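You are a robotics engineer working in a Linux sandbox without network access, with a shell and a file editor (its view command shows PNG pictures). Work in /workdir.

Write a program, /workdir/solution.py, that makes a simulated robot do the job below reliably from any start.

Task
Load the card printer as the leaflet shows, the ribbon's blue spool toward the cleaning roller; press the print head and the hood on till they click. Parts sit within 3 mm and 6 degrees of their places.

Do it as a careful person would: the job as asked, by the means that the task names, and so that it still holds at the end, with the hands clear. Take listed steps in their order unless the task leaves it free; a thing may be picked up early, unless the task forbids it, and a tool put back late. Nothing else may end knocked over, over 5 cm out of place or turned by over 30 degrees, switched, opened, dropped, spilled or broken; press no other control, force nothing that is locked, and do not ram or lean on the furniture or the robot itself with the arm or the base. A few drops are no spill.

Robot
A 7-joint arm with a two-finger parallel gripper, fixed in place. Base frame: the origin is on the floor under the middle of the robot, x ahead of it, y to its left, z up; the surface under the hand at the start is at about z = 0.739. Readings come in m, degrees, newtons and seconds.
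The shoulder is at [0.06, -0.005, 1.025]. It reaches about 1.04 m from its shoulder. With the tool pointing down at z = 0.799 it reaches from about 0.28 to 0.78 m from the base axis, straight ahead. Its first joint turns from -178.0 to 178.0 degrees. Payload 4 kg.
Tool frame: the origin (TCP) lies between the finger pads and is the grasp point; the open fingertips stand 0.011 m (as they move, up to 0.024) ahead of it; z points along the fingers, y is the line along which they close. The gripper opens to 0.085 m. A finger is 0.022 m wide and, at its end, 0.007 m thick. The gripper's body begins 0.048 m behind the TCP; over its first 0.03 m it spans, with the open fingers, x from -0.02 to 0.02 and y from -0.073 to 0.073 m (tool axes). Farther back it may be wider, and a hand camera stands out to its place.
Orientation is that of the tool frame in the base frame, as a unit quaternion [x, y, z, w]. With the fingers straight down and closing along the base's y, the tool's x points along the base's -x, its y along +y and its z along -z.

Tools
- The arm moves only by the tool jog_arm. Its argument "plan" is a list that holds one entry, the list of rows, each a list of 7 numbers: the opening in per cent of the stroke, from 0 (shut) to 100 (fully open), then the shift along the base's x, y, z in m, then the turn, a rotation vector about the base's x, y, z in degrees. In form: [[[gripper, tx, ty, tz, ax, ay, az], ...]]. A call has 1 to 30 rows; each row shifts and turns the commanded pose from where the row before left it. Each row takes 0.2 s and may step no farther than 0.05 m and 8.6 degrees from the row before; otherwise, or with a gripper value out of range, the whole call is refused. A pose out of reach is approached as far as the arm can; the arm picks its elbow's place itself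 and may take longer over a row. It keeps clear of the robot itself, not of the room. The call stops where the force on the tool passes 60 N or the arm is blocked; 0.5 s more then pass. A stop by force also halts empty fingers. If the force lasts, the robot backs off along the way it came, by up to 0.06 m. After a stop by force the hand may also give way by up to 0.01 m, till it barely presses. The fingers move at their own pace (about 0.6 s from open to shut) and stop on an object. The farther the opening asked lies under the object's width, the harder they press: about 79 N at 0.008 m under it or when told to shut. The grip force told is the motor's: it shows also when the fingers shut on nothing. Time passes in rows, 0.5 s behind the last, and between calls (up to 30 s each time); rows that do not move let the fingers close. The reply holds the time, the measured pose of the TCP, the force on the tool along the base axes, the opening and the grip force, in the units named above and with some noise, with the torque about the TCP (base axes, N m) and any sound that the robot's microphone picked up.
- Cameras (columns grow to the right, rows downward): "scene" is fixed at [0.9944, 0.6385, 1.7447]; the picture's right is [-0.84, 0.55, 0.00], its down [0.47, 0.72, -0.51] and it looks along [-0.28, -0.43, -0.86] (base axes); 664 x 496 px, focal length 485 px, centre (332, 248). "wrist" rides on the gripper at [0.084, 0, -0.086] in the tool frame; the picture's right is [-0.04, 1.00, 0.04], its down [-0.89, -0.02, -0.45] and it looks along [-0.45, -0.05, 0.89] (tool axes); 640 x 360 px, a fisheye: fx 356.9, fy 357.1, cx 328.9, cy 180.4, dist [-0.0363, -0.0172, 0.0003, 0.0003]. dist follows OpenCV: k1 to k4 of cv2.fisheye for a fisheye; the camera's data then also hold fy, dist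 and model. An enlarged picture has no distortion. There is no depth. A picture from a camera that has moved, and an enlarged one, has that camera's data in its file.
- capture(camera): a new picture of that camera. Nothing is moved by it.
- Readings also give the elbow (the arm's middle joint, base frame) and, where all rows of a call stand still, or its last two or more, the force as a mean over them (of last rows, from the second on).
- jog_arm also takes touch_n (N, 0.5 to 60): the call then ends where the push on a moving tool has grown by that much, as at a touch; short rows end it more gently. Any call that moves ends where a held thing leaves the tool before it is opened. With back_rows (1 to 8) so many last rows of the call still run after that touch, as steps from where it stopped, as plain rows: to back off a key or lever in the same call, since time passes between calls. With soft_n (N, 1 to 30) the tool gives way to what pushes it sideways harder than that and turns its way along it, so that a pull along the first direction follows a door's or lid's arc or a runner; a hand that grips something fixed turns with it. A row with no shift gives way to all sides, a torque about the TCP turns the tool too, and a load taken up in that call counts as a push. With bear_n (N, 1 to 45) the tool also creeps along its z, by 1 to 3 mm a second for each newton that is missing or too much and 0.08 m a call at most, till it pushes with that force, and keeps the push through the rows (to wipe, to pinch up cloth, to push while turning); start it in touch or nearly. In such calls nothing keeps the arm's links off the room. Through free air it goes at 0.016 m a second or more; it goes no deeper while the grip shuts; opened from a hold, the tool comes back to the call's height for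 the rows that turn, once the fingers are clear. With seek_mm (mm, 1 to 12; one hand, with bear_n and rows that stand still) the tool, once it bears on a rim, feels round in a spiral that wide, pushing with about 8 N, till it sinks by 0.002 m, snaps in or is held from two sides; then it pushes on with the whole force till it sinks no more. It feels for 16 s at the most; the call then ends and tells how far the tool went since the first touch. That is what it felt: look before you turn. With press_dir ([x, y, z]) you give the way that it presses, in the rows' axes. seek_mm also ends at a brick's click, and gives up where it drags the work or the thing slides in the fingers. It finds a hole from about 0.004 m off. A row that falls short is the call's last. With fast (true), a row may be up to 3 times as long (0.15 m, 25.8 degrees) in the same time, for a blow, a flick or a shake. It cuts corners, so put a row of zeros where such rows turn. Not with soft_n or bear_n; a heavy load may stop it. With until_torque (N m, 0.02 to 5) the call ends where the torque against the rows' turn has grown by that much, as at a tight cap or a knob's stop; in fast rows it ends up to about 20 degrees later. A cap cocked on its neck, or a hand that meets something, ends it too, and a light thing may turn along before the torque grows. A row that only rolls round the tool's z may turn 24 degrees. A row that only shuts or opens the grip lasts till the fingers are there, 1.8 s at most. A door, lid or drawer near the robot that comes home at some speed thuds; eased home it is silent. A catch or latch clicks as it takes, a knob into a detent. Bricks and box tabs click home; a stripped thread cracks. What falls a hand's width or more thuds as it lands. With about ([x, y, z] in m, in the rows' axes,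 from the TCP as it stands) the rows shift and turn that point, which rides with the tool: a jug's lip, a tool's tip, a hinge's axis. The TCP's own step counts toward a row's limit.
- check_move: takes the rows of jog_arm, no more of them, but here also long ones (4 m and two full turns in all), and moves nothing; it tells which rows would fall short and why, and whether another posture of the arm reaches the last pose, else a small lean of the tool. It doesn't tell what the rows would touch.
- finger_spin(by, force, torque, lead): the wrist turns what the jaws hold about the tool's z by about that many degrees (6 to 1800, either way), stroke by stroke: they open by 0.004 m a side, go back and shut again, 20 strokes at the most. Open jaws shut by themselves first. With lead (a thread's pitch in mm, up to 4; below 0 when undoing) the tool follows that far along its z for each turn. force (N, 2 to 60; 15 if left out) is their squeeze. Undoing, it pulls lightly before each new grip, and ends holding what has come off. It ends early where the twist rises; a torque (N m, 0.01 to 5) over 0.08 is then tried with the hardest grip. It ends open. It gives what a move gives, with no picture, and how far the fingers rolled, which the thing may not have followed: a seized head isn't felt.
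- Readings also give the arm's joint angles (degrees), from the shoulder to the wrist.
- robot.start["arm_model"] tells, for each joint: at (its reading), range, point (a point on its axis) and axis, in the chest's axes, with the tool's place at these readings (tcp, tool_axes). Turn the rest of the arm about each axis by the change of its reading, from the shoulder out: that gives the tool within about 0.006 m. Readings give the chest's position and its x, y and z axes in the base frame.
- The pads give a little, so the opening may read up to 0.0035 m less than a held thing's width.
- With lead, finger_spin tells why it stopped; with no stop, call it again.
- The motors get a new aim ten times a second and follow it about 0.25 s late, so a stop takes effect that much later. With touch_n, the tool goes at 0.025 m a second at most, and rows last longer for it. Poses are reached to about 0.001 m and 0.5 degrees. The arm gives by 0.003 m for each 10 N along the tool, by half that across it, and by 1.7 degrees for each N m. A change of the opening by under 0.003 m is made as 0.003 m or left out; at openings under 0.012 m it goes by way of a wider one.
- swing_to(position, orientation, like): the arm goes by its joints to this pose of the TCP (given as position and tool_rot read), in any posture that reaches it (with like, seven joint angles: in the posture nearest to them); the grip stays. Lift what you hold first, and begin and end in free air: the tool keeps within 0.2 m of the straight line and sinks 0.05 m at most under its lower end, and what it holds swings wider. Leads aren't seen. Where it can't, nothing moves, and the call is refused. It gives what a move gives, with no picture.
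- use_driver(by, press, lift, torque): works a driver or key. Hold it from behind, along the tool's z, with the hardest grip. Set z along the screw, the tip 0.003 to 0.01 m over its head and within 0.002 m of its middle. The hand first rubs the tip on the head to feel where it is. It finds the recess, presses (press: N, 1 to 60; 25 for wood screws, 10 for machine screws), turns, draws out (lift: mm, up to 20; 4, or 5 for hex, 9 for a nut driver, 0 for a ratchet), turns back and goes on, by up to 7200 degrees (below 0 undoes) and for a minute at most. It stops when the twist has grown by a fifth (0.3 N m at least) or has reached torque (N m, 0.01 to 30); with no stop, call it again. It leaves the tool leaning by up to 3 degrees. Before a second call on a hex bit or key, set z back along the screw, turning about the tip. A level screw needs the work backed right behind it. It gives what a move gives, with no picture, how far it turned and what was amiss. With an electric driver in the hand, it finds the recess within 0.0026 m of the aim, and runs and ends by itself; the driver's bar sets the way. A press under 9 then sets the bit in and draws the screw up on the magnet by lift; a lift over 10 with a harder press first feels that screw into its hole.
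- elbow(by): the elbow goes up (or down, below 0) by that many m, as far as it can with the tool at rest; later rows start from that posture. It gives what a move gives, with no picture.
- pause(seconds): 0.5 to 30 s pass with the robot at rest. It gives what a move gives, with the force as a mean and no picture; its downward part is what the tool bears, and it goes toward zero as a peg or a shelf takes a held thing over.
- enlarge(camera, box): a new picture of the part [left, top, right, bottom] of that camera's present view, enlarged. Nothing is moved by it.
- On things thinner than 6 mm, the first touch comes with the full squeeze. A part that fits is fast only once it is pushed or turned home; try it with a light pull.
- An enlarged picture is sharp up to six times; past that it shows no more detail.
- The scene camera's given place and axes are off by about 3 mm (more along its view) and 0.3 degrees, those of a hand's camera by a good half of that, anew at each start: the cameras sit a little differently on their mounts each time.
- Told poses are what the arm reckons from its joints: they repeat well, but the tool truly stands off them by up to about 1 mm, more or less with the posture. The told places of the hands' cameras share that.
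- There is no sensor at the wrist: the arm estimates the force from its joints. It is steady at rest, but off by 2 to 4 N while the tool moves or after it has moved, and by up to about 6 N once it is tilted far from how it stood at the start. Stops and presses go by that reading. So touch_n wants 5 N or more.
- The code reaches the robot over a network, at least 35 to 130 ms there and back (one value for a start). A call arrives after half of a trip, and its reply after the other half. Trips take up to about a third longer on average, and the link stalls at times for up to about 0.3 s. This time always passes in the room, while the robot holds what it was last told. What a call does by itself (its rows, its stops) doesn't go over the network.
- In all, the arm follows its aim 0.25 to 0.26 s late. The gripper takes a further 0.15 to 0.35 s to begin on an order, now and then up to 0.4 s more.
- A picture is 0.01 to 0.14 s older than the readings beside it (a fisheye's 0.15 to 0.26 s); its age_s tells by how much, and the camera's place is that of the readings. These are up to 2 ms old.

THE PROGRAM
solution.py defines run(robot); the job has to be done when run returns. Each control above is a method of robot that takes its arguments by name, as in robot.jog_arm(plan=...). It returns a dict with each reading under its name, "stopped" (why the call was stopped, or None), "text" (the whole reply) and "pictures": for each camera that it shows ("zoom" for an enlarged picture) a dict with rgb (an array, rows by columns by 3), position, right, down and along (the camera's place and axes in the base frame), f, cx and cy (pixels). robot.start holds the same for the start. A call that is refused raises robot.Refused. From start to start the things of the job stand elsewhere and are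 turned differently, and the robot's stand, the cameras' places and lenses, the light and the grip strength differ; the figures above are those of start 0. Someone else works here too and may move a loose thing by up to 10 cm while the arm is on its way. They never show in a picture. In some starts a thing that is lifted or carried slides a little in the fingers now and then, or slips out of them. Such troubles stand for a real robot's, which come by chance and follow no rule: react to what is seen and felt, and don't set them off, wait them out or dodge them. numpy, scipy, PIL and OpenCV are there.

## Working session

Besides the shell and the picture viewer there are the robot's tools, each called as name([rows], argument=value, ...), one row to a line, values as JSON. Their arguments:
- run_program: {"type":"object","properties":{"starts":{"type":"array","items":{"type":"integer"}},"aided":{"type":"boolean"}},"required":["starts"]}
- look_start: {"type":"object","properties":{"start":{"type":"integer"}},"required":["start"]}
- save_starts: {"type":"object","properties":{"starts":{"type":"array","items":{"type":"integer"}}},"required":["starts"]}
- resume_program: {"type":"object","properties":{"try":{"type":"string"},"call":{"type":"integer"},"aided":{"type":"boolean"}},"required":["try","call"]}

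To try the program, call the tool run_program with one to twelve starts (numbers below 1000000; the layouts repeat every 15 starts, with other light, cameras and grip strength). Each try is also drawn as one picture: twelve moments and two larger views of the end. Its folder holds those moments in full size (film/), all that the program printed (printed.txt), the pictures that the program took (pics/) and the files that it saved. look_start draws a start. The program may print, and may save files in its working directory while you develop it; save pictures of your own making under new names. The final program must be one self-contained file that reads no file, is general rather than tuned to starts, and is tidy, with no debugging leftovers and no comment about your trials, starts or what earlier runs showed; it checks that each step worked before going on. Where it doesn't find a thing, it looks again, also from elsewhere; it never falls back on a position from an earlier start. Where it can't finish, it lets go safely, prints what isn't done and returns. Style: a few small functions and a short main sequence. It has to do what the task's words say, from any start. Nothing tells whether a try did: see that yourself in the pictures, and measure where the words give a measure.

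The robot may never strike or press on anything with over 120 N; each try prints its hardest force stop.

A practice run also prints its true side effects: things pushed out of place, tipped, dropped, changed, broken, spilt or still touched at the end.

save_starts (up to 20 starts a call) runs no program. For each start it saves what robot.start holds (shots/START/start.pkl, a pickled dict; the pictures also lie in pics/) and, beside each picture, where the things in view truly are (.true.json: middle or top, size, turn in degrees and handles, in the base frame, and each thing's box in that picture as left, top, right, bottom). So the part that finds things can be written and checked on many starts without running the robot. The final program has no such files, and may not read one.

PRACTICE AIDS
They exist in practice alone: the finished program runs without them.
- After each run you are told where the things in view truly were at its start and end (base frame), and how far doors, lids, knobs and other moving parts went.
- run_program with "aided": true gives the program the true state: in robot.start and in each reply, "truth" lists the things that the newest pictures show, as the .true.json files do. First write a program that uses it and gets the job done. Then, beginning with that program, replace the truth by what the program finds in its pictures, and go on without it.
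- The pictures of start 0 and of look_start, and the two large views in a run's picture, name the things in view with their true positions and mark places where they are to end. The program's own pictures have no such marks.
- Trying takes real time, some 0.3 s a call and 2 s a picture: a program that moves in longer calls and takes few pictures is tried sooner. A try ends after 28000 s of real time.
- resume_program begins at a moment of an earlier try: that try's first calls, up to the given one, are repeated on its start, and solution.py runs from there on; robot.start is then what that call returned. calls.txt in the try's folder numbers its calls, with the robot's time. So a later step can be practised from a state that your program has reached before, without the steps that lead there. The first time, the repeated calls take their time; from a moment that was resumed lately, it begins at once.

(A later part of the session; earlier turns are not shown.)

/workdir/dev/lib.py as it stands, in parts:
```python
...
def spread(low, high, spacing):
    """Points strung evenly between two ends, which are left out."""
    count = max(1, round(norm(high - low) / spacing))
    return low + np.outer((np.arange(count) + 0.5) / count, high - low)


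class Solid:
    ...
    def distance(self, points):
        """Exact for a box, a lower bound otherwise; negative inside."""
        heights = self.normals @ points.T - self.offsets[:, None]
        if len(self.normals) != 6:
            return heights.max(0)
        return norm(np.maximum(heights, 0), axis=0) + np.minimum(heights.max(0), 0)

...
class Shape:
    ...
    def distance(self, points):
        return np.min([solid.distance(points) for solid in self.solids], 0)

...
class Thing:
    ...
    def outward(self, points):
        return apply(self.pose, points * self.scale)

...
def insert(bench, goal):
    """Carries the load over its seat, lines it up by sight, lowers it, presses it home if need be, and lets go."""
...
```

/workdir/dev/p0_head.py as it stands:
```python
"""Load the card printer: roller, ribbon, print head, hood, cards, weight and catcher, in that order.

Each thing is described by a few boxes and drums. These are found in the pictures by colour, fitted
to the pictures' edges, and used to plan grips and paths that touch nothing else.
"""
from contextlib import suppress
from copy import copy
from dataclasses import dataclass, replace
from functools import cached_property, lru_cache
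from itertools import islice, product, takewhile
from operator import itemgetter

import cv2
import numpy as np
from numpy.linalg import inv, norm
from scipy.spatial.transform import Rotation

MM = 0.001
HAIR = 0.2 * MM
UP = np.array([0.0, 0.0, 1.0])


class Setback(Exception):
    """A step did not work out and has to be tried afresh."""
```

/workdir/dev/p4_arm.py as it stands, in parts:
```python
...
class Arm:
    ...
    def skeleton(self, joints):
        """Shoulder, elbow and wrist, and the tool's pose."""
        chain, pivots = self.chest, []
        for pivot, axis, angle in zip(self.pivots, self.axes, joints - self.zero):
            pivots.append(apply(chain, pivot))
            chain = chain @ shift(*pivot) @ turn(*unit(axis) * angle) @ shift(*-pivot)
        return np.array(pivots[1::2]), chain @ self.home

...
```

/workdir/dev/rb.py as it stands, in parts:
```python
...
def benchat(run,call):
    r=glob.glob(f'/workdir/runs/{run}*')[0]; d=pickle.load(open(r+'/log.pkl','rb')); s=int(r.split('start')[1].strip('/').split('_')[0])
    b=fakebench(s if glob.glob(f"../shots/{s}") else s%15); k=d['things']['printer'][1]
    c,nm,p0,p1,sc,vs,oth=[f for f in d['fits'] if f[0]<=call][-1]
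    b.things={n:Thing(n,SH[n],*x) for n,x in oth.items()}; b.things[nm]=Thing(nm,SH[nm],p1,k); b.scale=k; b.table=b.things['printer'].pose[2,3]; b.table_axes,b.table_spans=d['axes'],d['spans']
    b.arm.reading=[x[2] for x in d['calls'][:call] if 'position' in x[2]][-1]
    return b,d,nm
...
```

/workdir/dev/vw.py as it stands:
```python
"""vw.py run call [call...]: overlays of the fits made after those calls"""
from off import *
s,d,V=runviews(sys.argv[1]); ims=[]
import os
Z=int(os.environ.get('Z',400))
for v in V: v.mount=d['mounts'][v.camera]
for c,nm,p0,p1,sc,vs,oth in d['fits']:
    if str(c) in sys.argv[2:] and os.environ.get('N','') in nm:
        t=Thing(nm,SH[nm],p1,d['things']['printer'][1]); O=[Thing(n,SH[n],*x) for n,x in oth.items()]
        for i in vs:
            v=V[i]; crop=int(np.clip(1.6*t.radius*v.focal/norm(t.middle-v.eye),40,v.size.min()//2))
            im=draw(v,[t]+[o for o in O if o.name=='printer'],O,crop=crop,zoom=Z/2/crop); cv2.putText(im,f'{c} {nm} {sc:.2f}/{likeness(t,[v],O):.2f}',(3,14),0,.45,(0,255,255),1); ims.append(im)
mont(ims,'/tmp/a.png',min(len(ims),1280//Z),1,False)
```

```bash
cd /workdir/dev; cat p7_job.py; cat rb.py tr.py js.py
```

```text
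# ---------------------------------------------------------------- the steps

HEADINGS = (0, 0, 0, 60, -60, 120, -120) * 2    # one for each go at a part: the side from which the camera looks
HARDEST_PRESS = 52


def look_for(bench, name, heading):
    """Finds for a part: near where it was last seen, then also from two more sides, then anywhere on the table."""
    if part := bench.things.get(name):
        views = [bench.look_down_on(part.middle, 0.3, heading), bench.look("scene", at=part.middle)]
        bench.check_on(bench.besides(name, *bench.done), views)
        yield from bench.search_nearby(part, views)
        views += [bench.look_down_on(part.middle, 0.36, heading, (slant, 0)) for slant in (-25, 25)]
        yield bench.search_fallen(part, views)
    bench.scan(heading)
    yield bench.search_table(name)


def pick(bench, part, grip, wary):
    """Takes a part up, looking twice on the way where it lies; if wary, only so long as it is plainly still there."""
    arm = bench.arm
    arm.set_jaws(grip.width + WIDE)
    bench.travel(part.pose @ grip.tool @ STAND_OFF)
    for tolerance in (10, 5):
        score, seen = bench.refine(part, [bench.look()])
        if score > CONFIRMED and seen.near(part.pose, tolerance * MM, tolerance):
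            part = seen
        elif wary:
            raise Setback("it no longer lies where it was seen")
        if not arm.glide(part.pose @ grip.tool, touch_n=8):
            raise Setback("the fingers met something on the way to it")
    arm.set_jaws(grip.width - grip.squeeze)
    if not (arm.holding and (grip.skew or abs(arm.gap - grip.width) < 4)):
        raise Setback("the jaws did not close on its handle")
    if grip.skew:
        turned = [part.at(part.pose @ turn(z=share * grip.skew)) for share in np.linspace(0, 1, 5)]
        part = best_fit(turned, SLIDING, [bench.look()], bench.besides(part.name))[1]
    bench.load, bench.refuge = part.at(inv(arm.tool) @ part.pose), part.pose
    del bench.things[part.name]
    arm.rise(bench.sunk(part) + HOVER, speed=0.02, touch_n=10)
    if "force" in (arm.reading["stopped"] or "") or not arm.holding:
        raise Setback("it did not come up with the hand")


def sight_load(bench):
    """Measures how the load sits in the fingers; what the printer shows of the arm's own error is counted in."""
    arm, printer = bench.arm, bench.things["printer"]
    if not arm.holding:
        raise Setback("it slipped out of the fingers")
    part = bench.load.at(arm.tool @ bench.load.pose)
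    views = [bench.look(), bench.look("scene", at=part.middle, radius=0.13)]
    score, part = track(part, FREE, views, bench.besides())
    if score < CONFIRMED:
        raise Setback("it does not sit in the fingers as it should")
    if printer.distance(part.middle[None], 0.15)[0] < 0.12:
        printer, = fit({printer: SLIDING}, views, [part, *bench.besides("printer")], (3, 2, 1.5))
        part, printer = fit({part: FREE, printer: SLIDING}, views, bench.besides("printer"), (1.5, 1.5, 1, 1, 1), ARM_ERROR)
        bench.note(printer)
    bench.load = part.at(inv(arm.tool) @ part.pose)


def let_go(bench, gape):
    """Takes the pressure off, opens the jaws by that much and draws the hand back."""
    arm = bench.arm
    arm.ease()
    if bench.load:
        bench.note(bench.load.at(arm.tool @ bench.load.pose))
        bench.load = None
    arm.set_jaws(arm.gap + gape)
    arm.glide(arm.tool @ STAND_OFF)


def set_down(bench, goal):
    """Stands the load on the table, turned as it hangs once it is over its goal."""
    arm, part = bench.arm, bench.load.at(goal)
    bench.travel(shift(z=bench.sunk(part) + HOVER) @ goal @ inv(bench.load.pose))
    bench.refuge = goal
    sight_load(bench)
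    yaw = difference(goal, arm.tool @ bench.load.pose)[1][2]
    target = part.resting(turn(z=yaw) @ goal, part.foot).pose @ inv(bench.load.pose)
    arm.glide(shift(z=bench.sunk(part) + HOVER / 2) @ target)
    arm.glide(shift(z=-4 * MM) @ target, speed=0.015, touch_n=8)
    let_go(bench, WIDE)


def press(arm, free_force, hardest, lowest):
    """Pushes straight down, ever harder, till something clicks or the tool is that low; False if neither comes."""
    for _ in range(30):
        if arm.clicked or arm.tool[2, 3] < lowest:
            return True
        force = arm.force - free_force
        step = np.r_[force[:2] / 6, -np.clip((hardest - force[2]) / 3, 1.5, 3)] * MM
        if force[2] > hardest or not arm.glide(shift(*step) @ arm.tool):
            break
    return arm.clicked


def lower(arm, goal, part, doubt):
    """Lowers the tool to a pose, pressing hard only if the part has to click in there; False if it doesn't get home.

    The hand feels round if the part may have stopped on the rim, given that the pose may be too high by doubt.
    """
    free_force, arm.clicked, height = arm.force, False, goal[2, 3]

    def goes_home(within):
        home = press(arm, free_force, 10, height + part.latch * MM + within)
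        if home and part.latch:
            home = press(arm, free_force, HARDEST_PRESS, height - 6 * MM) and arm.clicked
        arm.ease()
        return home

    arm.glide(shift(z=-4 * MM) @ goal, speed=0.015, touch_n=14)
    if goes_home(4 * MM if part.latch else min(4 * MM, part.depth / 3 * MM - doubt)):
        return True
    arm.feel_round()
    return goes_home(min(4, 0.6 * part.depth) * MM)


def insert(bench, goal):
    """Carries the load over its seat, lines it up by sight, lowers it, presses it home if need be, and lets go."""
    arm, name, printer = bench.arm, bench.load.name, bench.things["printer"]
    depth, in_printer = bench.sunk(bench.load.at(goal)), inv(printer.pose) @ goal

    def target(height):
        return shift(z=height) @ bench.things["printer"].pose @ in_printer @ inv(bench.load.pose)

    bench.check_on([printer], [bench.look("scene", at=printer.middle)])
    height_as_picked = target(0)[2, 3]
    bench.travel(target(depth + HOVER))
    sight_load(bench)
    arm.glide(target(depth + HOVER - 5 * MM))
    for _ in range(3):
        if not arm.glide(target(depth + 5 * MM), touch_n=12):
            raise Setback("it met something above its seat")
        sight_load(bench)
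        arm.line_up(target(depth + 4 * MM))
        if lower(arm, target(0), PARTS[name], np.clip(target(0)[2, 3] - height_as_picked, 0, 4 * MM)):
            return let_go(bench, NARROW)
    raise Setback("it does not go home in its seat")


def check_seat(bench, name):
    """Looks whether a part that has just been let go sits in its place."""
    part = bench.things[name]
    views = [bench.look(), bench.look("scene", at=part.middle, radius=0.13)]
    bench.confirm(bench.things["printer"], views)
    if not (bench.confirm(part, views) and bench.seated(bench.things[name])):
        raise Setback("it does not sit in its place")


def recover(bench):
    """Leaves the hand empty and clear after a setback; a load goes to the table, if it can to where it last lay."""
    arm = bench.arm
    arm.settle()
    if bench.load and arm.holding:
        part = bench.load.at(bench.refuge)
        if not bench.on_table(part):
            part = part.resting(part.pose, next(free_spots(bench, part), part.foot))
        with suppress(Setback, bench.robot.Refused):
            return set_down(bench, part.pose)
        if arm.holding:
            arm.rise(bench.table - arm.tool[2, 3], touch_n=8)
    let_go(bench, NARROW)


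def review(bench):
    """Looks whether a mishap has moved the printer or unseated a part that stands out of it, which is then no longer done."""
    printer = bench.things["printer"]
    views = [bench.look_down_on(printer.middle, 0.38), bench.look("scene", at=printer.middle)]
    bench.confirm(printer, views)
    for part in [bench.things[name] for name in takewhile(lambda name: not PARTS[name].latch, reversed(bench.done))]:
        if part.shape.size[2] > PARTS[part.name].depth * MM:
            score, seen = bench.refine(part, views)
            if score > SURE and not bench.seated(seen):
                bench.done.remove(part.name)


def next_part(bench):
    return next((name for name in PARTS if name not in bench.done), None)


def move(bench, name, heading, setbacks):
    """Takes a part to its seat, or to a stop on the way there; it is looked for more closely after each setback."""
    before = bench.things.get(name)
    if not bench.accept(look_for(bench, name, heading), enough=SURE + 0.08 * setbacks):
        raise Setback("it is not to be seen")
    if setbacks:
        review(bench)
        if next_part(bench) != name:
            return
    part = bench.things[name]
    if PARTS[name].latch or not bench.seated(part):
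        grip, goal = plan(bench, part)
        bench.tried += [part.pose @ grip.tool, goal @ grip.tool]
        pick(bench, part, grip, wary=not (setbacks and before and part.near(before.pose, 5 * MM, 5)))
        if bench.on_table(part.at(goal)):
            return set_down(bench, goal)
        insert(bench, goal)
        if not PARTS[name].latch:
            check_seat(bench, name)
    bench.done.append(name)
    bench.tried.clear()


def load_printer(bench):
    headings, setbacks = {name: list(HEADINGS) for name in PARTS}, dict.fromkeys(PARTS, 0)
    while (name := next_part(bench)) and headings[name]:
        try:
            move(bench, name, headings[name].pop(0), setbacks[name])
        except (Setback, bench.robot.Refused) as setback:
            print(f"{name}: {setback}")
            setbacks[name] += 1
            recover(bench)


"""bench as it was at a call of a run"""
from feas import *
def benchat(run,call):
    r=glob.glob(f'/workdir/runs/{run}*')[0]; d=pickle.load(open(r+'/log.pkl','rb')); s=int(r.split('start')[1].strip('/').split('_')[0])
    b=fakebench(s if glob.glob(f"../shots/{s}") else s%15); k=d['things']['printer'][1]
    c,nm,p0,p1,sc,vs,oth=[f for f in d['fits'] if f[0]<=call][-1]
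    b.things={n:Thing(n,SH[n],*x) for n,x in oth.items()}; b.things[nm]=Thing(nm,SH[nm],p1,k); b.scale=k; b.table=b.things['printer'].pose[2,3]; b.table_axes,b.table_spans=d['axes'],d['spans']
    b.arm.reading=[x[2] for x in d['calls'][:call] if 'position' in x[2]][-1]
    return b,d,nm
if __name__=='__main__':
    b,d,nm=benchat('023_start28',171); p=b.things[nm]
    g,goal=plan(b,p); print(goal[:3,3],b.table_spans)
    b.load=p.at(inv(b.arm.tool)@p.pose); del b.things[nm]; b.arm.opening=16
    T=shift(z=HOVER)@goal@inv(b.load.pose); e=b.arm.nearest_posture(T); np.set_printoptions(precision=1); print(b.arm.joints,e)
    sl=lambda j:b.slack(j,b.arm.skeleton(j)[1],28,b.besides(),b.load)
    for j in (b.arm.joints,e):
        for h,w in b.arm.ways_up(j): print(round(h,2),[round(sl(x)*1e3) for x in w])
    print([round(sl(j-20*np.eye(7)[1])*1e3) for j in np.linspace(b.arm.joints,e,12)])
"""trace of a run: tr.py run [from [to]]"""
from u import *
import glob,re
exec(open('p0_head.py').read()); exec(open('p1_geometry.py').read())
np.set_printoptions(precision=1)
r=glob.glob(f'/workdir/runs/{sys.argv[1]}*')[0]; d=pickle.load(open(r+'/log.pkl','rb'))
a=int(sys.argv[2]) if len(sys.argv)>2 else 0; z=int(sys.argv[3]) if len(sys.argv)>3 else 9999
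brief=len(sys.argv)<=2
f=lambda v:'['+' '.join(f'{x:.1f}' for x in v)+']'
for i,(n,k,rep,st) in enumerate(d['calls'],1):
    if not a<=i<=z: continue
    snd=re.findall(r'.*(?:heard|REFUSED).*',rep['text'])
    if n!='enlarge' and (not brief or rep.get('stopped') or snd):
        who='<'.join(x for x in st[:3] if x not in('jog',))
        mv=f(np.sum(k['plan'][0],0)[1:4]*1e3)+f" g{k['plan'][0][0][0]*.85:.0f}" if n=='jog_arm' else ''
        print(i,who,mv,*((f(np.array(rep['position'])*1e3),'F'+f(rep['wrist_force']),f"gap{rep['finger_gap']*1e3:.1f}/{rep['gripper_force']:.0f}") if 'position' in rep else ()),(rep.get('stopped') or '')[:60],*snd)
    for c,nm,p0,p1,sc,vs,_ in d['fits']:
        if c==i and (not brief or sc<.5): e=difference(p0,p1); print('   fit',nm,vs,f'{sc:.2f}',f(e[0]*1e3),f(e[1]))
    for c,t in d['notes']:
        if c==i and (not brief or 'SIGHT' not in t): print('  ',c,re.sub(' +',' ',t))
from u import *
import glob
d=pickle.load(open(glob.glob(f'/workdir/runs/{sys.argv[1]}*')[0]+'/log.pkl','rb'))
for i,(n,k,rep,st) in enumerate(d['calls'],1):
    if int(sys.argv[2])<=i<=int(sys.argv[3]) and n!='enlarge':
        print(i,n,np.round(k['like']).astype(int) if 'like' in k else '', np.round(rep['joint angles']).astype(int) if 'position' in rep else rep['text'][:230], np.round(rep.get('position',0),3), np.round(rep.get('elbow',0),2), (rep.get('stopped') or '')[:40])
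    for c,t in d['notes']:
        if c==i and int(sys.argv[2])<=i<=int(sys.argv[3]): print('  ',t[:90])
```

```bash
cd /workdir/dev; cat p3_vision.py
```

```text
# ---------------------------------------------------------------- seeing

# Mean and spread of each paint's lightness, red less green and blue less green, relative to the table.
TINTS = np.array([
    [(-0.1, 0.0, 0.0), (0.35, 0.016, 0.02)], [(0.38, 0.05, 0.05), (0.22, 0.02, 0.022)],
    [(-0.85, 0.035, 0.065), (0.4, 0.03, 0.035)], [(-0.65, -0.19, -0.13), (0.4, 0.06, 0.07)],
    [(-0.75, -0.07, 0.3), (0.5, 0.06, 0.08)], [(-0.45, 0.36, 0.2), (0.4, 0.1, 0.06)],
    [(-0.95, -0.2, 0.16), (0.45, 0.08, 0.05)], [(-0.35, 0.33, -0.12), (0.3, 0.07, 0.06)],
    [(0.05, 0.04, 0.045), (0.5, 0.02, 0.026)], [(-0.6, 0.01, 0.095), (0.35, 0.022, 0.028)],
    [(-0.32, 0.16, -0.05), (0.3, 0.04, 0.04)], [(-0.15, -0.03, 0.11), (0.45, 0.04, 0.045)]], np.float32)
LOOKALIKES = {METAL: (WHITE, DARK, SLATE), PALE: (WHITE,), DARK: (SLATE,), SLATE: (DARK,)}

# Likeness that ends a search, that will do if a search yields no better, and that will do where a thing is expected.
SURE, FOUND, CONFIRMED = 0.45, 0.3, 0.17

# Leeway of a fit: shifts (m), turns (degrees) and growth.
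FIXED = np.full(7, 1e-7)
SLIDING = np.array([0.02, 0.02, 1e-7, 1e-7, 1e-7, 10, 1e-7])
UNSIZED = np.array([0.02, 0.02, 0.01, 0.02, 0.02, 10, 0.05])
FREE = np.array([0.005, 0.005, 0.005, 5, 5, 5, 1e-7])
MOUNT_ERROR = {"wrist": np.repeat([0.002, 0.004, 0.25], (2, 1, 3)), "scene": np.repeat([0.005, 0.01, 0.4], (2, 1, 3))}
ARM_ERROR = {"wrist": np.repeat([0.0006, 0.06], 3)}


def camera_pose(picture):
    return frame(picture["right"], picture["down"], picture["along"], picture["position"])


class View:
    """An undistorted picture with its camera's place."""

    def __init__(self, camera, picture, mount, limbs, table_colour):
        self.camera, self.mount, self.limbs, self.table_colour = camera, mount, limbs, table_colour
        self.told = camera_pose(picture)
        self.focal, self.centre = picture["f"], np.array([picture["cx"], picture["cy"]]) - 0.5
        self.image = cv2.GaussianBlur(picture["rgb"].astype(np.float32), (0, 0), 0.9)
        self.size = np.array(self.image.shape[1::-1])

    @property
    def pose(self):
        return self.told @ self.mount

    @property
    def eye(self):
        return self.pose[:3, 3]

    def project(self, points):
        local = apply(inv(self.pose), points)
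        return local[..., :2] / np.maximum(local[..., 2:], 1e-4) * self.focal + self.centre

    def frames(self, pixels):
        return ((pixels > 3) & (pixels < self.size - 4)).all(-1)

    def shows(self, points, things):
        shown = self.frames(self.project(points))
        for thing in (*things, *self.limbs):
            shown[shown] = ~thing.hides(points[shown], self.eye)
        return shown

    def sketch(self, things):
        """The paint that these things should show at each pixel."""
        canvas = np.full(self.size[::-1], TABLE, np.uint8)
        solids = [(thing.outward(solid.corners), solid.paint) for thing in things for solid in thing.shape.solids]
        for corners, paint in sorted(solids, key=lambda solid: solid[0][:, 2].max()):
            if ((corners - self.eye) @ self.pose[:3, 2] > 5 * MM).all():
                cv2.fillConvexPoly(canvas, cv2.convexHull(self.project(corners).round().astype(np.int32)), paint)
        return canvas

    def uncovered(self, things):
        """A mask of the picture without its border, the hand and these things."""
        return np.pad(self.sketch([*things, *self.limbs])[1:-1, 1:-1] == TABLE, 1).astype(np.float32)

    def discounting(self, things):
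        """A copy in which a colour counts less where one of these things accounts for it."""
        view, sketch = copy(self), self.sketch(things)
        view.paints = np.array([np.where(np.isin(sketch, (paint, *LOOKALIKES.get(paint, ()))), 0.4 * suited, suited)
                                for paint, suited in enumerate(self.paints)])
        return view

    def cells(self, pixels):
        """Rows and columns of the picture at these pixels."""
        whole = np.clip(pixels + 0.5, 0, self.size - 1).astype(int)
        return whole[..., 1], whole[..., 0]

    @cached_property
    def paints(self):
        """For each paint, a map of how well the pixels suit it, from 0 to 1."""
        red, green, blue = np.moveaxis(self.image / self.table_colour, -1, 0)
        total = red + green + blue + 0.15
        tint = np.stack([np.log(total / 3.15), (red - green) / total, (blue - green) / total], -1)
        odds = np.array([np.exp(-0.5 * (((tint - mean) / width) ** 2).sum(-1)) / width.prod() for mean, width in TINTS])
        maps = odds / (odds + odds[TABLE] + odds.max(0) / 30 + 1)
        maps[TABLE] = odds[TABLE] / (odds[TABLE] + odds[1:].max(0) + 10)
        return maps * self.uncovered([])

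    def suits(self, paints, points):
        return self.paints[(paints, *self.cells(self.project(points)))]

    def outline(self, thing, others):
        """The thing's edge samples that this view should show."""
        edges = thing.shape.edges[thing.plainness(thing.shape.edges, self.eye) > 0]
        return edges[self.shows(thing.outward(edges[:, 0]), [thing, *others])]

    def match(self, thing, edges, reach):
        """Looks across each edge for a step of colour: its direction, offset, strength and the span searched."""
        points = thing.outward(edges[:, 0])
        pixels = self.project(points)
        along = unit(self.project(thing.outward(edges[:, 0] + MM * edges[:, 1])) - pixels)
        across = along[:, ::-1] * (1, -1)
        span = max(2.0, reach * self.focal / np.median(norm(points - self.eye, axis=1)))
        offsets = np.arange(-round(2 * span) - 2, round(2 * span) + 3) / 2
        lines = pixels[:, None] + offsets[:, None] * across[:, None]
        colours = np.mean([cv2.remap(self.image, (lines + side * along[:, None]).astype(np.float32), None,
                                     cv2.INTER_LINEAR, borderMode=cv2.BORDER_REPLICATE) for side in range(-2, 3)], 0)
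        slope = norm(colours[:, 2:] - colours[:, :-2], axis=2)
        before, here, after = slope[:, :-2], slope[:, 1:-1], slope[:, 2:]
        peaks = here * ((here >= before) & (here > after))
        best = np.arange(len(edges)), (np.sqrt(peaks) * np.exp(-(offsets[2:-2] / span) ** 2)).argmax(1)
        fraction = (before - after)[best] / np.minimum((before - 2 * here + after)[best], -1e-6)
        return across, offsets[2:-2][best[1]] + np.clip(fraction, -1, 1) / 4, np.clip((peaks[best] - 2) / 4, 0, 1), span


def fit(leeways, views, others=(), reaches=(5, 4, 3, 2, 1.5, 1, 1), sway=None):
    """Moves things, each within its leeway, till their edges lie on those of the pictures.

    The cameras named in sway may move as well; the views keep that correction.
    """
    first, sway = list(leeways), sway or {}
    things, mounts = first, [view.mount for view in views]
    widths = np.concatenate([*leeways.values(), *sway.values()])
    columns = {camera: 7 * len(first) + 6 * i + np.arange(6) for i, camera in enumerate(sway)}
    steps = np.zeros(len(widths))
    for count, reach in enumerate(reaches):
        if count % 3 == 0:
            outlines = [(i, view, view.outline(thing, [*others, *things[:i], *things[i + 1:]]))
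                        for i, thing in enumerate(things) for view in views]
        stiffness, pull = np.diag(widths ** -2), -steps / widths ** 2
        for i, view, edges in outlines:
            if not len(edges):
                continue
            across, offsets, strengths, span = view.match(things[i], edges, reach * MM)
            points = things[i].outward(edges[:, 0])
            local, arms = apply(inv(view.pose), points), points - things[i].pose[:3, 3]
            gain = np.c_[across, -(across * local[:, :2]).sum(1) / local[:, 2]] * view.focal / local[:, 2:]
            base_gain = gain @ view.pose[:3, :3].T
            rates = np.zeros((len(edges), len(widths)))
            rates[:, 7 * i:7 * i + 7] = np.c_[base_gain, np.radians(np.cross(arms, base_gain)), (base_gain * arms).sum(1)]
            if view.camera in sway:
                rates[:, columns[view.camera]] = -np.c_[gain, np.radians(np.cross(local, gain))]
            weights = 0.15 * strengths * things[i].plainness(edges, view.eye) / (1 + (3 * offsets / span) ** 2)
            stiffness += rates.T @ (rates * weights[:, None])
            pull += rates.T @ (weights * offsets)
        steps += np.linalg.solve(stiffness, pull)
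        things = [thing.stepped(steps[7 * i:7 * i + 7]) for i, thing in enumerate(first)]
        for view, mount in zip(views, mounts):
            if view.camera in sway:
                view.mount = mount @ nudge(steps[columns[view.camera]])
    return things


def likeness(thing, views, others=()):
    """How well the pictures bear out the thing's edges and colours at this place, from 0 to 1.

    A place counts for little if hardly any of the thing would show there, or if it lies within another thing.
    """
    skin, paints = thing.outward(thing.shape.skin[:800]), thing.shape.paints[:800]
    unshaded = (thing.shape.normals[:800] @ thing.pose[2, :3] > 0.3) | (paints == DARK)
    samples = np.r_[np.flatnonzero(unshaded), np.flatnonzero(~unshaded)[::8]]
    hits, weights, colours = [np.zeros(10)], [np.ones(10)], [np.zeros(5)]
    for view in views:
        outline = view.outline(thing, others)
        if len(outline):
            _, offsets, strengths, span = view.match(thing, outline, MM)
            hits.append(strengths * (abs(offsets) < 0.6 * span))
            weights.append(np.maximum(hits[-1], thing.plainness(outline, view.eye)))
        shown = samples[view.shows(skin[samples], [thing, *others])]
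        colours.append(view.suits(paints[shown], skin[shown]))
    hits, weights, colours = map(np.concatenate, (hits, weights, colours))
    buried = (room(skin[:200], others, MM) < -2 * MM).mean()
    return hits.sum() / weights.sum() * colours.sum() / max(len(colours), len(views) * len(samples) / 8) / (1 + 10 * buried)


def grid(middle, half_x, half_y, spacing):
    xs, ys = (np.arange(-half, half + spacing / 2, spacing) for half in (half_x, half_y))
    return middle + np.array(list(product(xs, ys, [0.0])))


def stencil(thing):
    """Points on top of a thing with their paints, the rarer ones favoured, and points on the table round it."""
    skin, normals = thing.outward(thing.shape.skin), thing.shape.normals @ thing.pose[:3, :3].T
    top = (normals[:, 2] > 0.3) & ~thing.hides(skin, thing.middle + 100 * UP)
    flat = skin[top] * (1, 1, 0)
    ring = flat + unit(flat) * (0.006 + thing.radius / 10)
    ring = ring[~thing.hides(flat + 0.8 * (ring - flat), thing.middle + 100 * UP)]
    count, paints = int(40 + 600 * thing.radius), thing.shape.paints[top]
    chosen = np.argsort(np.arange(len(paints)) * np.sqrt(np.bincount(paints)[paints]))[:count]
    return skin[top][chosen], paints[chosen], ring[:count // 2]


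def guesses(thing, attitude, spots, views, others, count, apart=0.7):
    """The places at which the thing's colours fit best, if it rests in this attitude on one of the spots.

    The share apart of a place's score goes by how bare the table is round it.
    """
    model = thing.resting(attitude, (0, 0, 0))
    top, paints, ring = stencil(model)
    masks = [view.uncovered(others) for view in views]

    def agreement(points, paints):
        cells = [view.cells(view.project(points)) for view in views]
        suited = sum((view.paints[(paints, *cell)] * mask[cell]).mean(-1) for view, mask, cell in zip(views, masks, cells))
        return suited / (0.2 + sum(mask[cell].mean(-1) for mask, cell in zip(masks, cells)))

    def score(yaw):
        surround = bare(spots[:, None] + apply(turn(z=yaw), ring), views).mean(1) if apart else 1
        return agreement(spots[:, None] + apply(turn(z=yaw), top), paints) ** 2 * (1 - apart + apart * surround)

    core = spots[:, None] + top[:12] * (0.4, 0.4, 1)
    spots = spots[sum(agreement(core, paint) for paint in set(paints)) > 0.4]
    yaws = np.arange(0, 360, np.clip(0.6 / thing.radius, 5, 12))
    scores = np.stack([score(yaw) for yaw in yaws], 1)
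    found = []
    while len(found) < count and scores.max(initial=0) > 0.05:
        spot, yaw = np.unravel_index(scores.argmax(), scores.shape)
        found.append(model.at(shift(*spots[spot]) @ turn(z=yaws[yaw]) @ model.pose))
        alike = abs((yaws - yaws[yaw] + 180) % 360 - 180) < 25
        scores[np.ix_(norm(spots - spots[spot], axis=1) < min(thing.radius / 3, 0.02), alike)] = 0
        scores[norm(spots - spots[spot], axis=1) < thing.radius] *= 0.9
    return found


def bare(points, views):
    """How surely some picture shows the bare table at these points, from 0 to 1."""
    return np.max([view.suits(TABLE, points) for view in views], 0)


def table_edges(middle, views):
    """The table's two axes and its span along each; its ends are the first lines on which its colour breaks off."""
    spots, probe = grid(middle, 0.55, 1.1, 0.005), 0.012
    turns, shares = np.array([turn(z=yaw)[:3, :2].T for yaw in np.arange(-15, 15.1, 0.5)]), []
    for side in (-1, 1):
        level, breaks = 0, 0
        for view in views:
            inner, outer = (view.cells(view.project(spots + (0, side * way, 0))) for way in (-probe, probe))
            on_table = view.paints[TABLE][inner] * view.uncovered([])[outer]
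            contrast = norm(view.image[outer] - view.image[inner], axis=1) / norm(view.table_colour)
            level, breaks = level + on_table, breaks + on_table * np.maximum(1 - view.paints[TABLE][outer], contrast > 0.1)
        lines = (((spots - middle) @ axis / 0.005).clip(0, 219).astype(int) for axis in side * turns[:, 1])
        shares.append([np.bincount(line, breaks, 220) / (np.bincount(line, level, 220) + 20) for line in lines])
    best = (np.array(shares) ** 4).sum((0, 2)).argmax()
    low, high = (np.argmax(np.r_[share[best], 1] > 0.55) * 0.005 + probe for share in shares)
    across, along = turns[best] @ (spots[bare(spots, views) > 0.8] - middle).T
    sides = np.percentile(across[(-low < along) & (along < high)], (0.5, 99.5))
    return turns[best], (turns[best] @ middle)[:, None] + [sides, (-low, high)]


def best_fit(candidates, leeway, views, others, reaches=(7, 5, 4, 3, 2, 1.5, 1, 1)):
    """Fits each candidate; gives the best likeness and the thing that has it."""
    fitted = [fit({thing: leeway}, views, others, reaches)[0] for thing in candidates]
    return max(((likeness(thing, views, others), thing) for thing in fitted), key=itemgetter(0), default=(0, None))


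def close_in(candidates, views, others):
    """The best fit from rough guesses in any attitude; the best few are shaken and fitted anew while in doubt."""
    chance, finds = np.random.default_rng(0), []
    for enough in np.linspace(0.7, FOUND, 6):
        finds = sorted(finds + [best_fit([thing], 2 * FREE, views, others) for thing in candidates], key=itemgetter(0))[-6:]
        if finds[-1][0] > enough:
            break
        candidates = [thing.stepped(chance.normal(0, FREE * (1.5, 1.5, 1.5, 1.5, 1.5, 4, 0))) for _, thing in finds * 6]
    return finds[-1]


def track(thing, leeway, views, others):
    """Like best_fit, starting from the thing, and then from all round it for as long as that clearly helps."""
    hops = np.diag([MM] * 3 + [1.2] * 3 + [0])[leeway > np.repeat([2 * MM, 2, 1], (3, 3, 1))]
    reaches = (4, 3, 2, 1.5, 1, 1)
    score, thing = best_fit([thing], leeway, views, others, reaches)
    for hop, skipped in ((6, 0), (2, 3)):
        while True:
            better, found = best_fit(map(thing.stepped, hop * np.r_[hops, -hops]), leeway, views, others, reaches[skipped:])
            way, rotation = norm(found.middle - thing.middle) / MM, norm(difference(thing.pose, found.pose)[1])
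            if better < score * (1 + way / 25 + rotation / 50) + 0.005:
                break
            score, thing = better, found
    return score, thing
```

```bash
cd /workdir/dev; export OMP_NUM_THREADS=1; python3 tr.py 032_start905 125 150; python3 js.py 032_start905 125 150; cat feas.py u.py
```

```text
125 settle<travel [0.0 0.0 0.0] g50 [430.8 -44.8 821.4] F[-1.8 0.6 -1.4] gap50.4/0 
   fit print head [42] 0.75 [1.0 -0.8 -0.0] [-0.0 0.0 -0.1]
127 glide<pick [12.2 5.2 -58.9] g50 [441.9 -38.6 762.6] F[-0.6 1.5 -0.6] gap50.4/0 
   fit print head [43] 0.72 [-0.0 -0.2 -0.0] [-0.0 0.0 -0.2]
129 glide<pick [1.0 -1.1 -0.1] g50 [443.5 -39.7 762.2] F[-0.7 2.4 -0.1] gap50.4/0 
130 settle<set_jaws [0.0 0.0 0.0] g16 [444.0 -40.1 762.1] F[-1.9 -0.2 -0.6] gap28.8/36 
131 glide<rise [0.0 0.0 35.0] g16 [443.1 -40.4 797.3] F[-1.0 2.0 -2.0] gap28.8/37 
132 swing<travel<set_down  [443.4 -39.0 896.5] F[-2.2 0.1 -2.4] gap28.8/37 
133 swing<travel<set_down   REFUSED it found no way there; nothing moved
134 swing<<genexpr><swing  [432.8 209.1 842.5] F[-0.5 1.9 -0.2] gap28.8/36 
135 swing<<genexpr><swing  [320.5 415.2 835.4] F[-0.1 2.2 0.3] gap28.4/38 
136 swing<travel<set_down  [314.0 411.8 820.9] F[1.3 2.4 1.0] gap28.4/36 
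137 settle<travel [0.0 0.0 0.0] g16 [313.9 411.9 820.4] F[1.2 3.1 0.2] gap28.4/37 
   fit print head [44, 45] 0.36 [0.7 -1.9 -1.5] [-0.6 -1.5 0.4]
   139 SIGHT in hand [-1.83 -1.26 -1.12] [ 0.35 -1.59 -0.28] printer [0. 0.] 0.00
140 glide<set_down [1.0 0.1 -16.7] g16 [315.2 412.0 803.8] F[-0.5 1.5 1.2] gap28.4/38 
141 glide<set_down [-0.3 0.0 -21.6] g16 [316.9 412.9 786.3] F[0.1 1.8 2.5] gap28.4/37 
142 ease<let_go [2.1 0.9 4.1] g16 [318.1 413.6 788.4] F[0.3 1.8 0.6] gap28.4/37 
143 settle<set_jaws [0.0 0.0 0.0] g50 [318.4 414.5 790.8] F[-0.3 2.3 -0.7] gap50.8/0 stopped in row 1: the arm was blocked (upper arm on somethin
144 glide<let_go [50.3 -29.2 14.7] g50 [369.1 386.5 807.5] F[-1.7 2.7 1.5] gap50.8/0 
145 swing<travel<look_down_on  [383.2 390.3 837.3] F[-0.5 2.8 2.3] gap50.8/0 
146 swing<travel<look_down_on  [302.1 373.8 870.9] F[-0.8 1.9 0.5] gap50.8/0 
147 swing<travel<look_down_on  [274.1 403.1 1015.3] F[-3.1 -0.4 -2.4] gap50.8/0 
148 settle<travel [0.0 0.0 0.0] g50 [274.2 403.1 1015.1] F[-3.0 -0.4 -2.5] gap50.8/0 
   fit card weight [46, 47] 0.45 [0.4 0.0 -0.0] [0.0 -0.0 2.1]
   fit card weight [46, 47] 0.45 [-0.0 0.0 -0.0] [0.0 -0.0 0.1]
   fit print head [46, 47] 0.31 [0.3 2.0 -0.0] [-0.0 -0.0 0.9]
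   fit print head [46, 47] 0.44 [0.4 -0.4 -0.0] [0.0 -0.0 -0.8]
125 jog_arm  [ -14   25    1  128  -30   19 -109] [ 0.431 -0.045  0.821] [ 0.23 -0.05  1.4 ] 
127 jog_arm  [ -18   36   -7  128  -34    8 -104] [ 0.442 -0.039  0.763] [ 0.29 -0.08  1.37] 
129 jog_arm  [ -19   36   -8  128  -35    7 -104] [ 0.444 -0.04   0.762] [ 0.29 -0.09  1.36] 
130 jog_arm  [ -20   36   -9  128  -35    7 -103] [ 0.444 -0.04   0.762] [ 0.29 -0.09  1.36] 
131 jog_arm  [ -15   30   -2  128  -33   15 -106] [ 0.443 -0.04   0.797] [ 0.26 -0.06  1.39] 
132 swing_to [ -13   16    0  121  -16   34 -125] [ -12   16    2  122  -17   34 -124] [ 0.443 -0.039  0.896] [ 0.17 -0.03  1.43] 
133 swing_to [ 27  69   0  75 -54  95 152] REFUSED it found no way there; nothing moved 0 0 
134 swing_to [  8  42   1  98 -36  64  14] [  8  42   1  98 -36  64  14] [0.433 0.209 0.842] [0.34 0.03 1.34] 
135 swing_to [ 27  69   0  75 -54  95 152] [ 25  69  -4  74 -51  92 150] [0.32  0.415 0.835] [0.42 0.16 1.17] 
136 swing_to [ 27  71   0  75 -54  95 152] [ 25  71  -3  74 -52  93 151] [0.314 0.412 0.821] [0.42 0.16 1.16] 
137 jog_arm  [ 25  71  -3  74 -52  93 150] [0.314 0.412 0.82 ] [0.42 0.16 1.16] 
   SIGHT in hand [-1.83 -1.26 -1.12] [ 0.35 -1.59 -0.28] printer [0. 0.] 0.00
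140 jog_arm  [ 25  74  -4  72 -52  93 151] [0.315 0.412 0.804] [0.43 0.17 1.14] 
141 jog_arm  [ 25  76  -4  70 -51  93 151] [0.317 0.413 0.786] [0.43 0.17 1.12] 
142 jog_arm  [ 25  76  -4  70 -51  93 151] [0.318 0.414 0.788] [0.43 0.17 1.12] 
143 jog_arm  [ 25  76  -4  71 -52  93 151] [0.318 0.414 0.791] [0.43 0.16 1.13] stopped in row 1: the arm was blocked (u
144 jog_arm  [ 21  77  -4  62 -49 100 147] [0.369 0.386 0.808] [0.44 0.14 1.12] 
145 swing_to [ 21  73  -4  62 -49 100 147] [ 20  73  -6  62 -47  99 146] [0.383 0.39  0.837] [0.44 0.13 1.15] 
146 swing_to [ 46  41  -2  86 -14  71  49] [ 45  41  -4  86 -13  71  48] [0.302 0.374 0.871] [0.26 0.19 1.34] 
147 swing_to [ 71   8   0 110  21  42 -49] [ 72   8   2 110  20  42 -48] [0.274 0.403 1.015] [0.08 0.06 1.44] 
148 jog_arm  [ 72   8   2 110  20  42 -48] [0.274 0.403 1.015] [0.08 0.06 1.44] 
from off import *
def fakebench(l):
    st=pickle.load(open(f'../shots/{l}/start.pkl','rb')); b=Bench(Fake(st)); b.shapes=SH
    for n in SH:
        t=truething(l,n)
        if t: b.things[n]=t
    p=b.things['printer']; b.scale=p.scale; b.table=p.pose[2,3]
    for n,t in b.things.items():
        if n in PARTS: b.things[n]=t.resting(t.pose,(*t.middle[:2],b.table))
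    pic=st['pictures']['scene']; v=View('scene',pic,np.eye(4),b.arm.limbs(),None)
    px=v.project(grid(np.array([0.65,0.05,.739]),0.25,0.45,0.01)); co=v.image[v.cells(px[v.frames(px)])]; g=co[:,1]/(co.sum(1)+30); v.table_colour=np.median(co[g>np.percentile(g,40)],0)
    ax,sp=table_edges(np.array([.6,0,.739]),[v])
    ys=[t.middle@ax[1] for t in b.things.values()]
    if abs(np.diff(sp[1])[0]-1.25)>.05: sp[1]=(sp[1,0],sp[1,0]+1.25) if pic['position'][1]>0 else (sp[1,1]-1.25,sp[1,1])
    sp[0]=(.22,1.02); b.table_axes,b.table_spans=ax,sp; b.dbg=f'{sp[1].round(2)} {min(ys):.2f} {max(ys):.2f}'
    return b
import off; off.bare=lambda p,v: np.ones(p.shape[:-1])
if __name__=='__main__':
  for l in map(int,sys.argv[1:]):
    b=fakebench(l); out=[]; t0=time.time()
    for n in PARTS:
        o=n[-6:]
        for k in range(2):
            p=b.things[n]
            try: g,goal=plan(b,p)
            except Setback as e: o+=' FAIL'; break
            tl=lambda T: f"{np.degrees(np.arccos(min(1,-(T@g.tool)[2,2]))):.0f}/{b.arm.postures((T@g.tool)[None])[0,3]:.0f}"
            o+=f" w{g.width:.0f} c{g.cost:.0f}{"SKEW"*bool(g.skew)} {tl(p.pose)}>{tl(goal)}"; b.things[n]=p.at(goal)
            if norm(goal[:3,3]-b.seats(n)[0][:3,3])<.01: break
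        b.things[n]=p.at(b.seats(n)[0]); out.append(o)
    print(l,b.dbg,f'{time.time()-t0:.0f}s',' | '.join(out),flush=True)
import numpy as np,cv2,pickle,json,sys
sys.path.insert(0,'/workdir')
from scipy.spatial.transform import Rotation as Rot
from mont import mont
np.set_printoptions(precision=4,suppress=True,linewidth=170)
def pose(R,p):
    T=np.eye(4);T[:3,:3]=R;T[:3,3]=p;return T
def rz(d): return Rot.from_euler('z',d,degrees=True).as_matrix()
def cam(p): return pose(np.c_[p['right'],p['down'],p['along']],p['position'])
def proj(p,X):
    c=(X-p['position'])@np.c_[p['right'],p['down'],p['along']]
    return c[...,:2]/c[...,2:]*p['f']+[p['cx'],p['cy']]
def ortho(p,T,xr,yr,res=.25,grid=10):
    xs=np.arange(xr[0],xr[1],res);ys=np.arange(yr[1],yr[0],-res)
    X=np.stack([*np.meshgrid(xs,ys),np.zeros((len(ys),len(xs)))],-1)/1000@T[:3,:3].T+T[:3,3]
    uv=(proj(p,X)-.5).astype(np.float32)
    im=cv2.remap(p['rgb'][...,::-1],uv[...,0],uv[...,1],cv2.INTER_CUBIC)
    im=np.clip((im/np.percentile(im,99.5))**.6*255,0,255).astype(np.uint8)
    for x in range(int(np.ceil(xr[0]/grid))*grid,xr[1],grid):
        for y in range(int(np.ceil(yr[0]/grid))*grid,yr[1],grid):
            cv2.circle(im,(int((x-xr[0])/res),int((yr[1]-y)/res)),1,(0,0,255),-1)
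        cv2.putText(im,str(x),(int((x-xr[0])/res)-12,12),0,.35,(0,0,255),1)
    for y in range(int(np.ceil(yr[0]/grid))*grid,yr[1],grid): cv2.putText(im,str(y),(2,int((yr[1]-y)/res)+4),0,.35,(0,0,255),1)
    return im
LAY={int(k):v for k,v in json.load(open('/workdir/dev/layouts.json')).items()}
```

```bash
cd /workdir/dev; export OMP_NUM_THREADS=1; cat > /tmp/q.py <<'E'
import sys; sys.path.insert(0,'/workdir/dev')
from rb import *
b,d,nm=benchat('032_start905',143)
for c in (140,141,142,143,144):
    r=d['calls'][c-1][2]; j=np.array(r['joint angles'])
    sh,el,wr=b.arm.skeleton(j)[0]
    pts=spread(sh,el,0.01)
    L=b.things['leaflet']
    dist=L.distance(pts,0.3); i=dist.argmin()
    # exact distance to top edge
    co=L.outward(L.shape.solids[0].corners); top=co[co[:,2]>co[:,2].max()-.003]
    E=np.concatenate([spread(top[a],top[b_],0.002) for a in range(len(top)) for b_ in range(a)])
    D=norm(pts[:,None]-E[None],axis=2); k=np.unravel_index(D.argmin(),D.shape)
    print(c,sh,el,'min',dist.min(),i,'exact',D.min(),k[0],E[k[1]])
print(L.pose,L.scale,top)
print(d['calls'][142][2]['text'])
T=d['calls'][142][2].get('truth')
for c in d['calls']:
    T=c[2].get('truth') or []
    for t in (T['things'] if isinstance(T,dict) else T):
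        if 'leaf' in t['name']: last=t
print(last)
E
python3 /tmp/q.py; ls ../runs/032_start905 ../runs/032_start905/film; python3 vw.py 032_start905 139
```

```text
140 [ 0.0624 -0.0049  1.0247] [0.4297 0.1655 1.139 ] min 0.3 0 exact 0.7471701682916501 41 [1.1588 0.1439 0.9964]
141 [ 0.0624 -0.0049  1.0247] [0.4335 0.1665 1.1241] min 0.3 0 exact 0.740816931861976 41 [1.1588 0.1439 0.9964]
142 [ 0.0624 -0.0049  1.0247] [0.4334 0.1664 1.1248] min 0.3 0 exact 0.7410895209927756 41 [1.1588 0.1439 0.9964]
143 [ 0.0624 -0.0049  1.0247] [0.4335 0.1649 1.127 ] min 0.3 0 exact 0.7413289310290884 41 [1.1588 0.1439 0.9964]
144 [ 0.062  -0.005   1.0247] [0.4453 0.1397 1.1205] min 0.3 0 exact 0.7282720895591697 41 [1.1585 0.1359 0.9964]
[[-0.0272  0.9996  0.      1.1079]
 [-0.9996 -0.0272  0.      0.3434]
 [ 0.     -0.      1.      0.7344]
 [ 0.      0.      0.      1.    ]] 1.056250841191102 [[1.1725 0.5487 0.9948]
 [1.1698 0.5488 0.9964]
 [1.1613 0.1348 0.9948]
 [1.1585 0.1349 0.9964]]
t: 358.4
position: [0.3184, 0.4145, 0.7908]
tool_rot: [0.201, 0.763, 0.163, -0.592]
wrist_force: [-0.3, 2.3, -0.7]
mean force: [0.11, 2.11, 0.69]
torque: [0.07, -0.13, 0.41]
finger_gap: 0.0508
gripper_force: 0.0
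joint angles: [24.6, 76.0, -4.3, 70.6, -51.6, 92.7, 151.2]
elbow: [0.4329, 0.1648, 1.127]
joints allow a turn about the tool's z of: [330.0, -90.0]
the upper arm leant on something, up to 49 N
chest position: [-0.0003, -0.0, 1.0247]
chest axes: [[1.0, 0.0, 0.0004], [0.0, 1.0, 0.0], [-0.0004, 0.0, 1.0]]
hardest press of base, trunk or arm so far: 40 N
stops so far: 1
stopped in row 1: the arm was blocked (upper arm on something outside); the commanded pose is now the measured one
{'name': 'card printer leaflet', 'centre': [0.296, 0.037, 0.877], 'size': [0.446, 0.205, 0.282], 'yaw': 89.0, 'tilt': 0, 'foot_top_z': [0.736, 1.018]}
../runs/032_start905:
calls.txt
film
film.png
log.pkl
pics
printed.txt
solution.py

../runs/032_start905/film:
00_0s.png
01_37s.png
02_79s.png
03_135s.png
04_167s.png
05_216s.png
06_261s.png
07_331s.png
08_425s.png
09_525s.png
10_615s.png
11_744s.png
```

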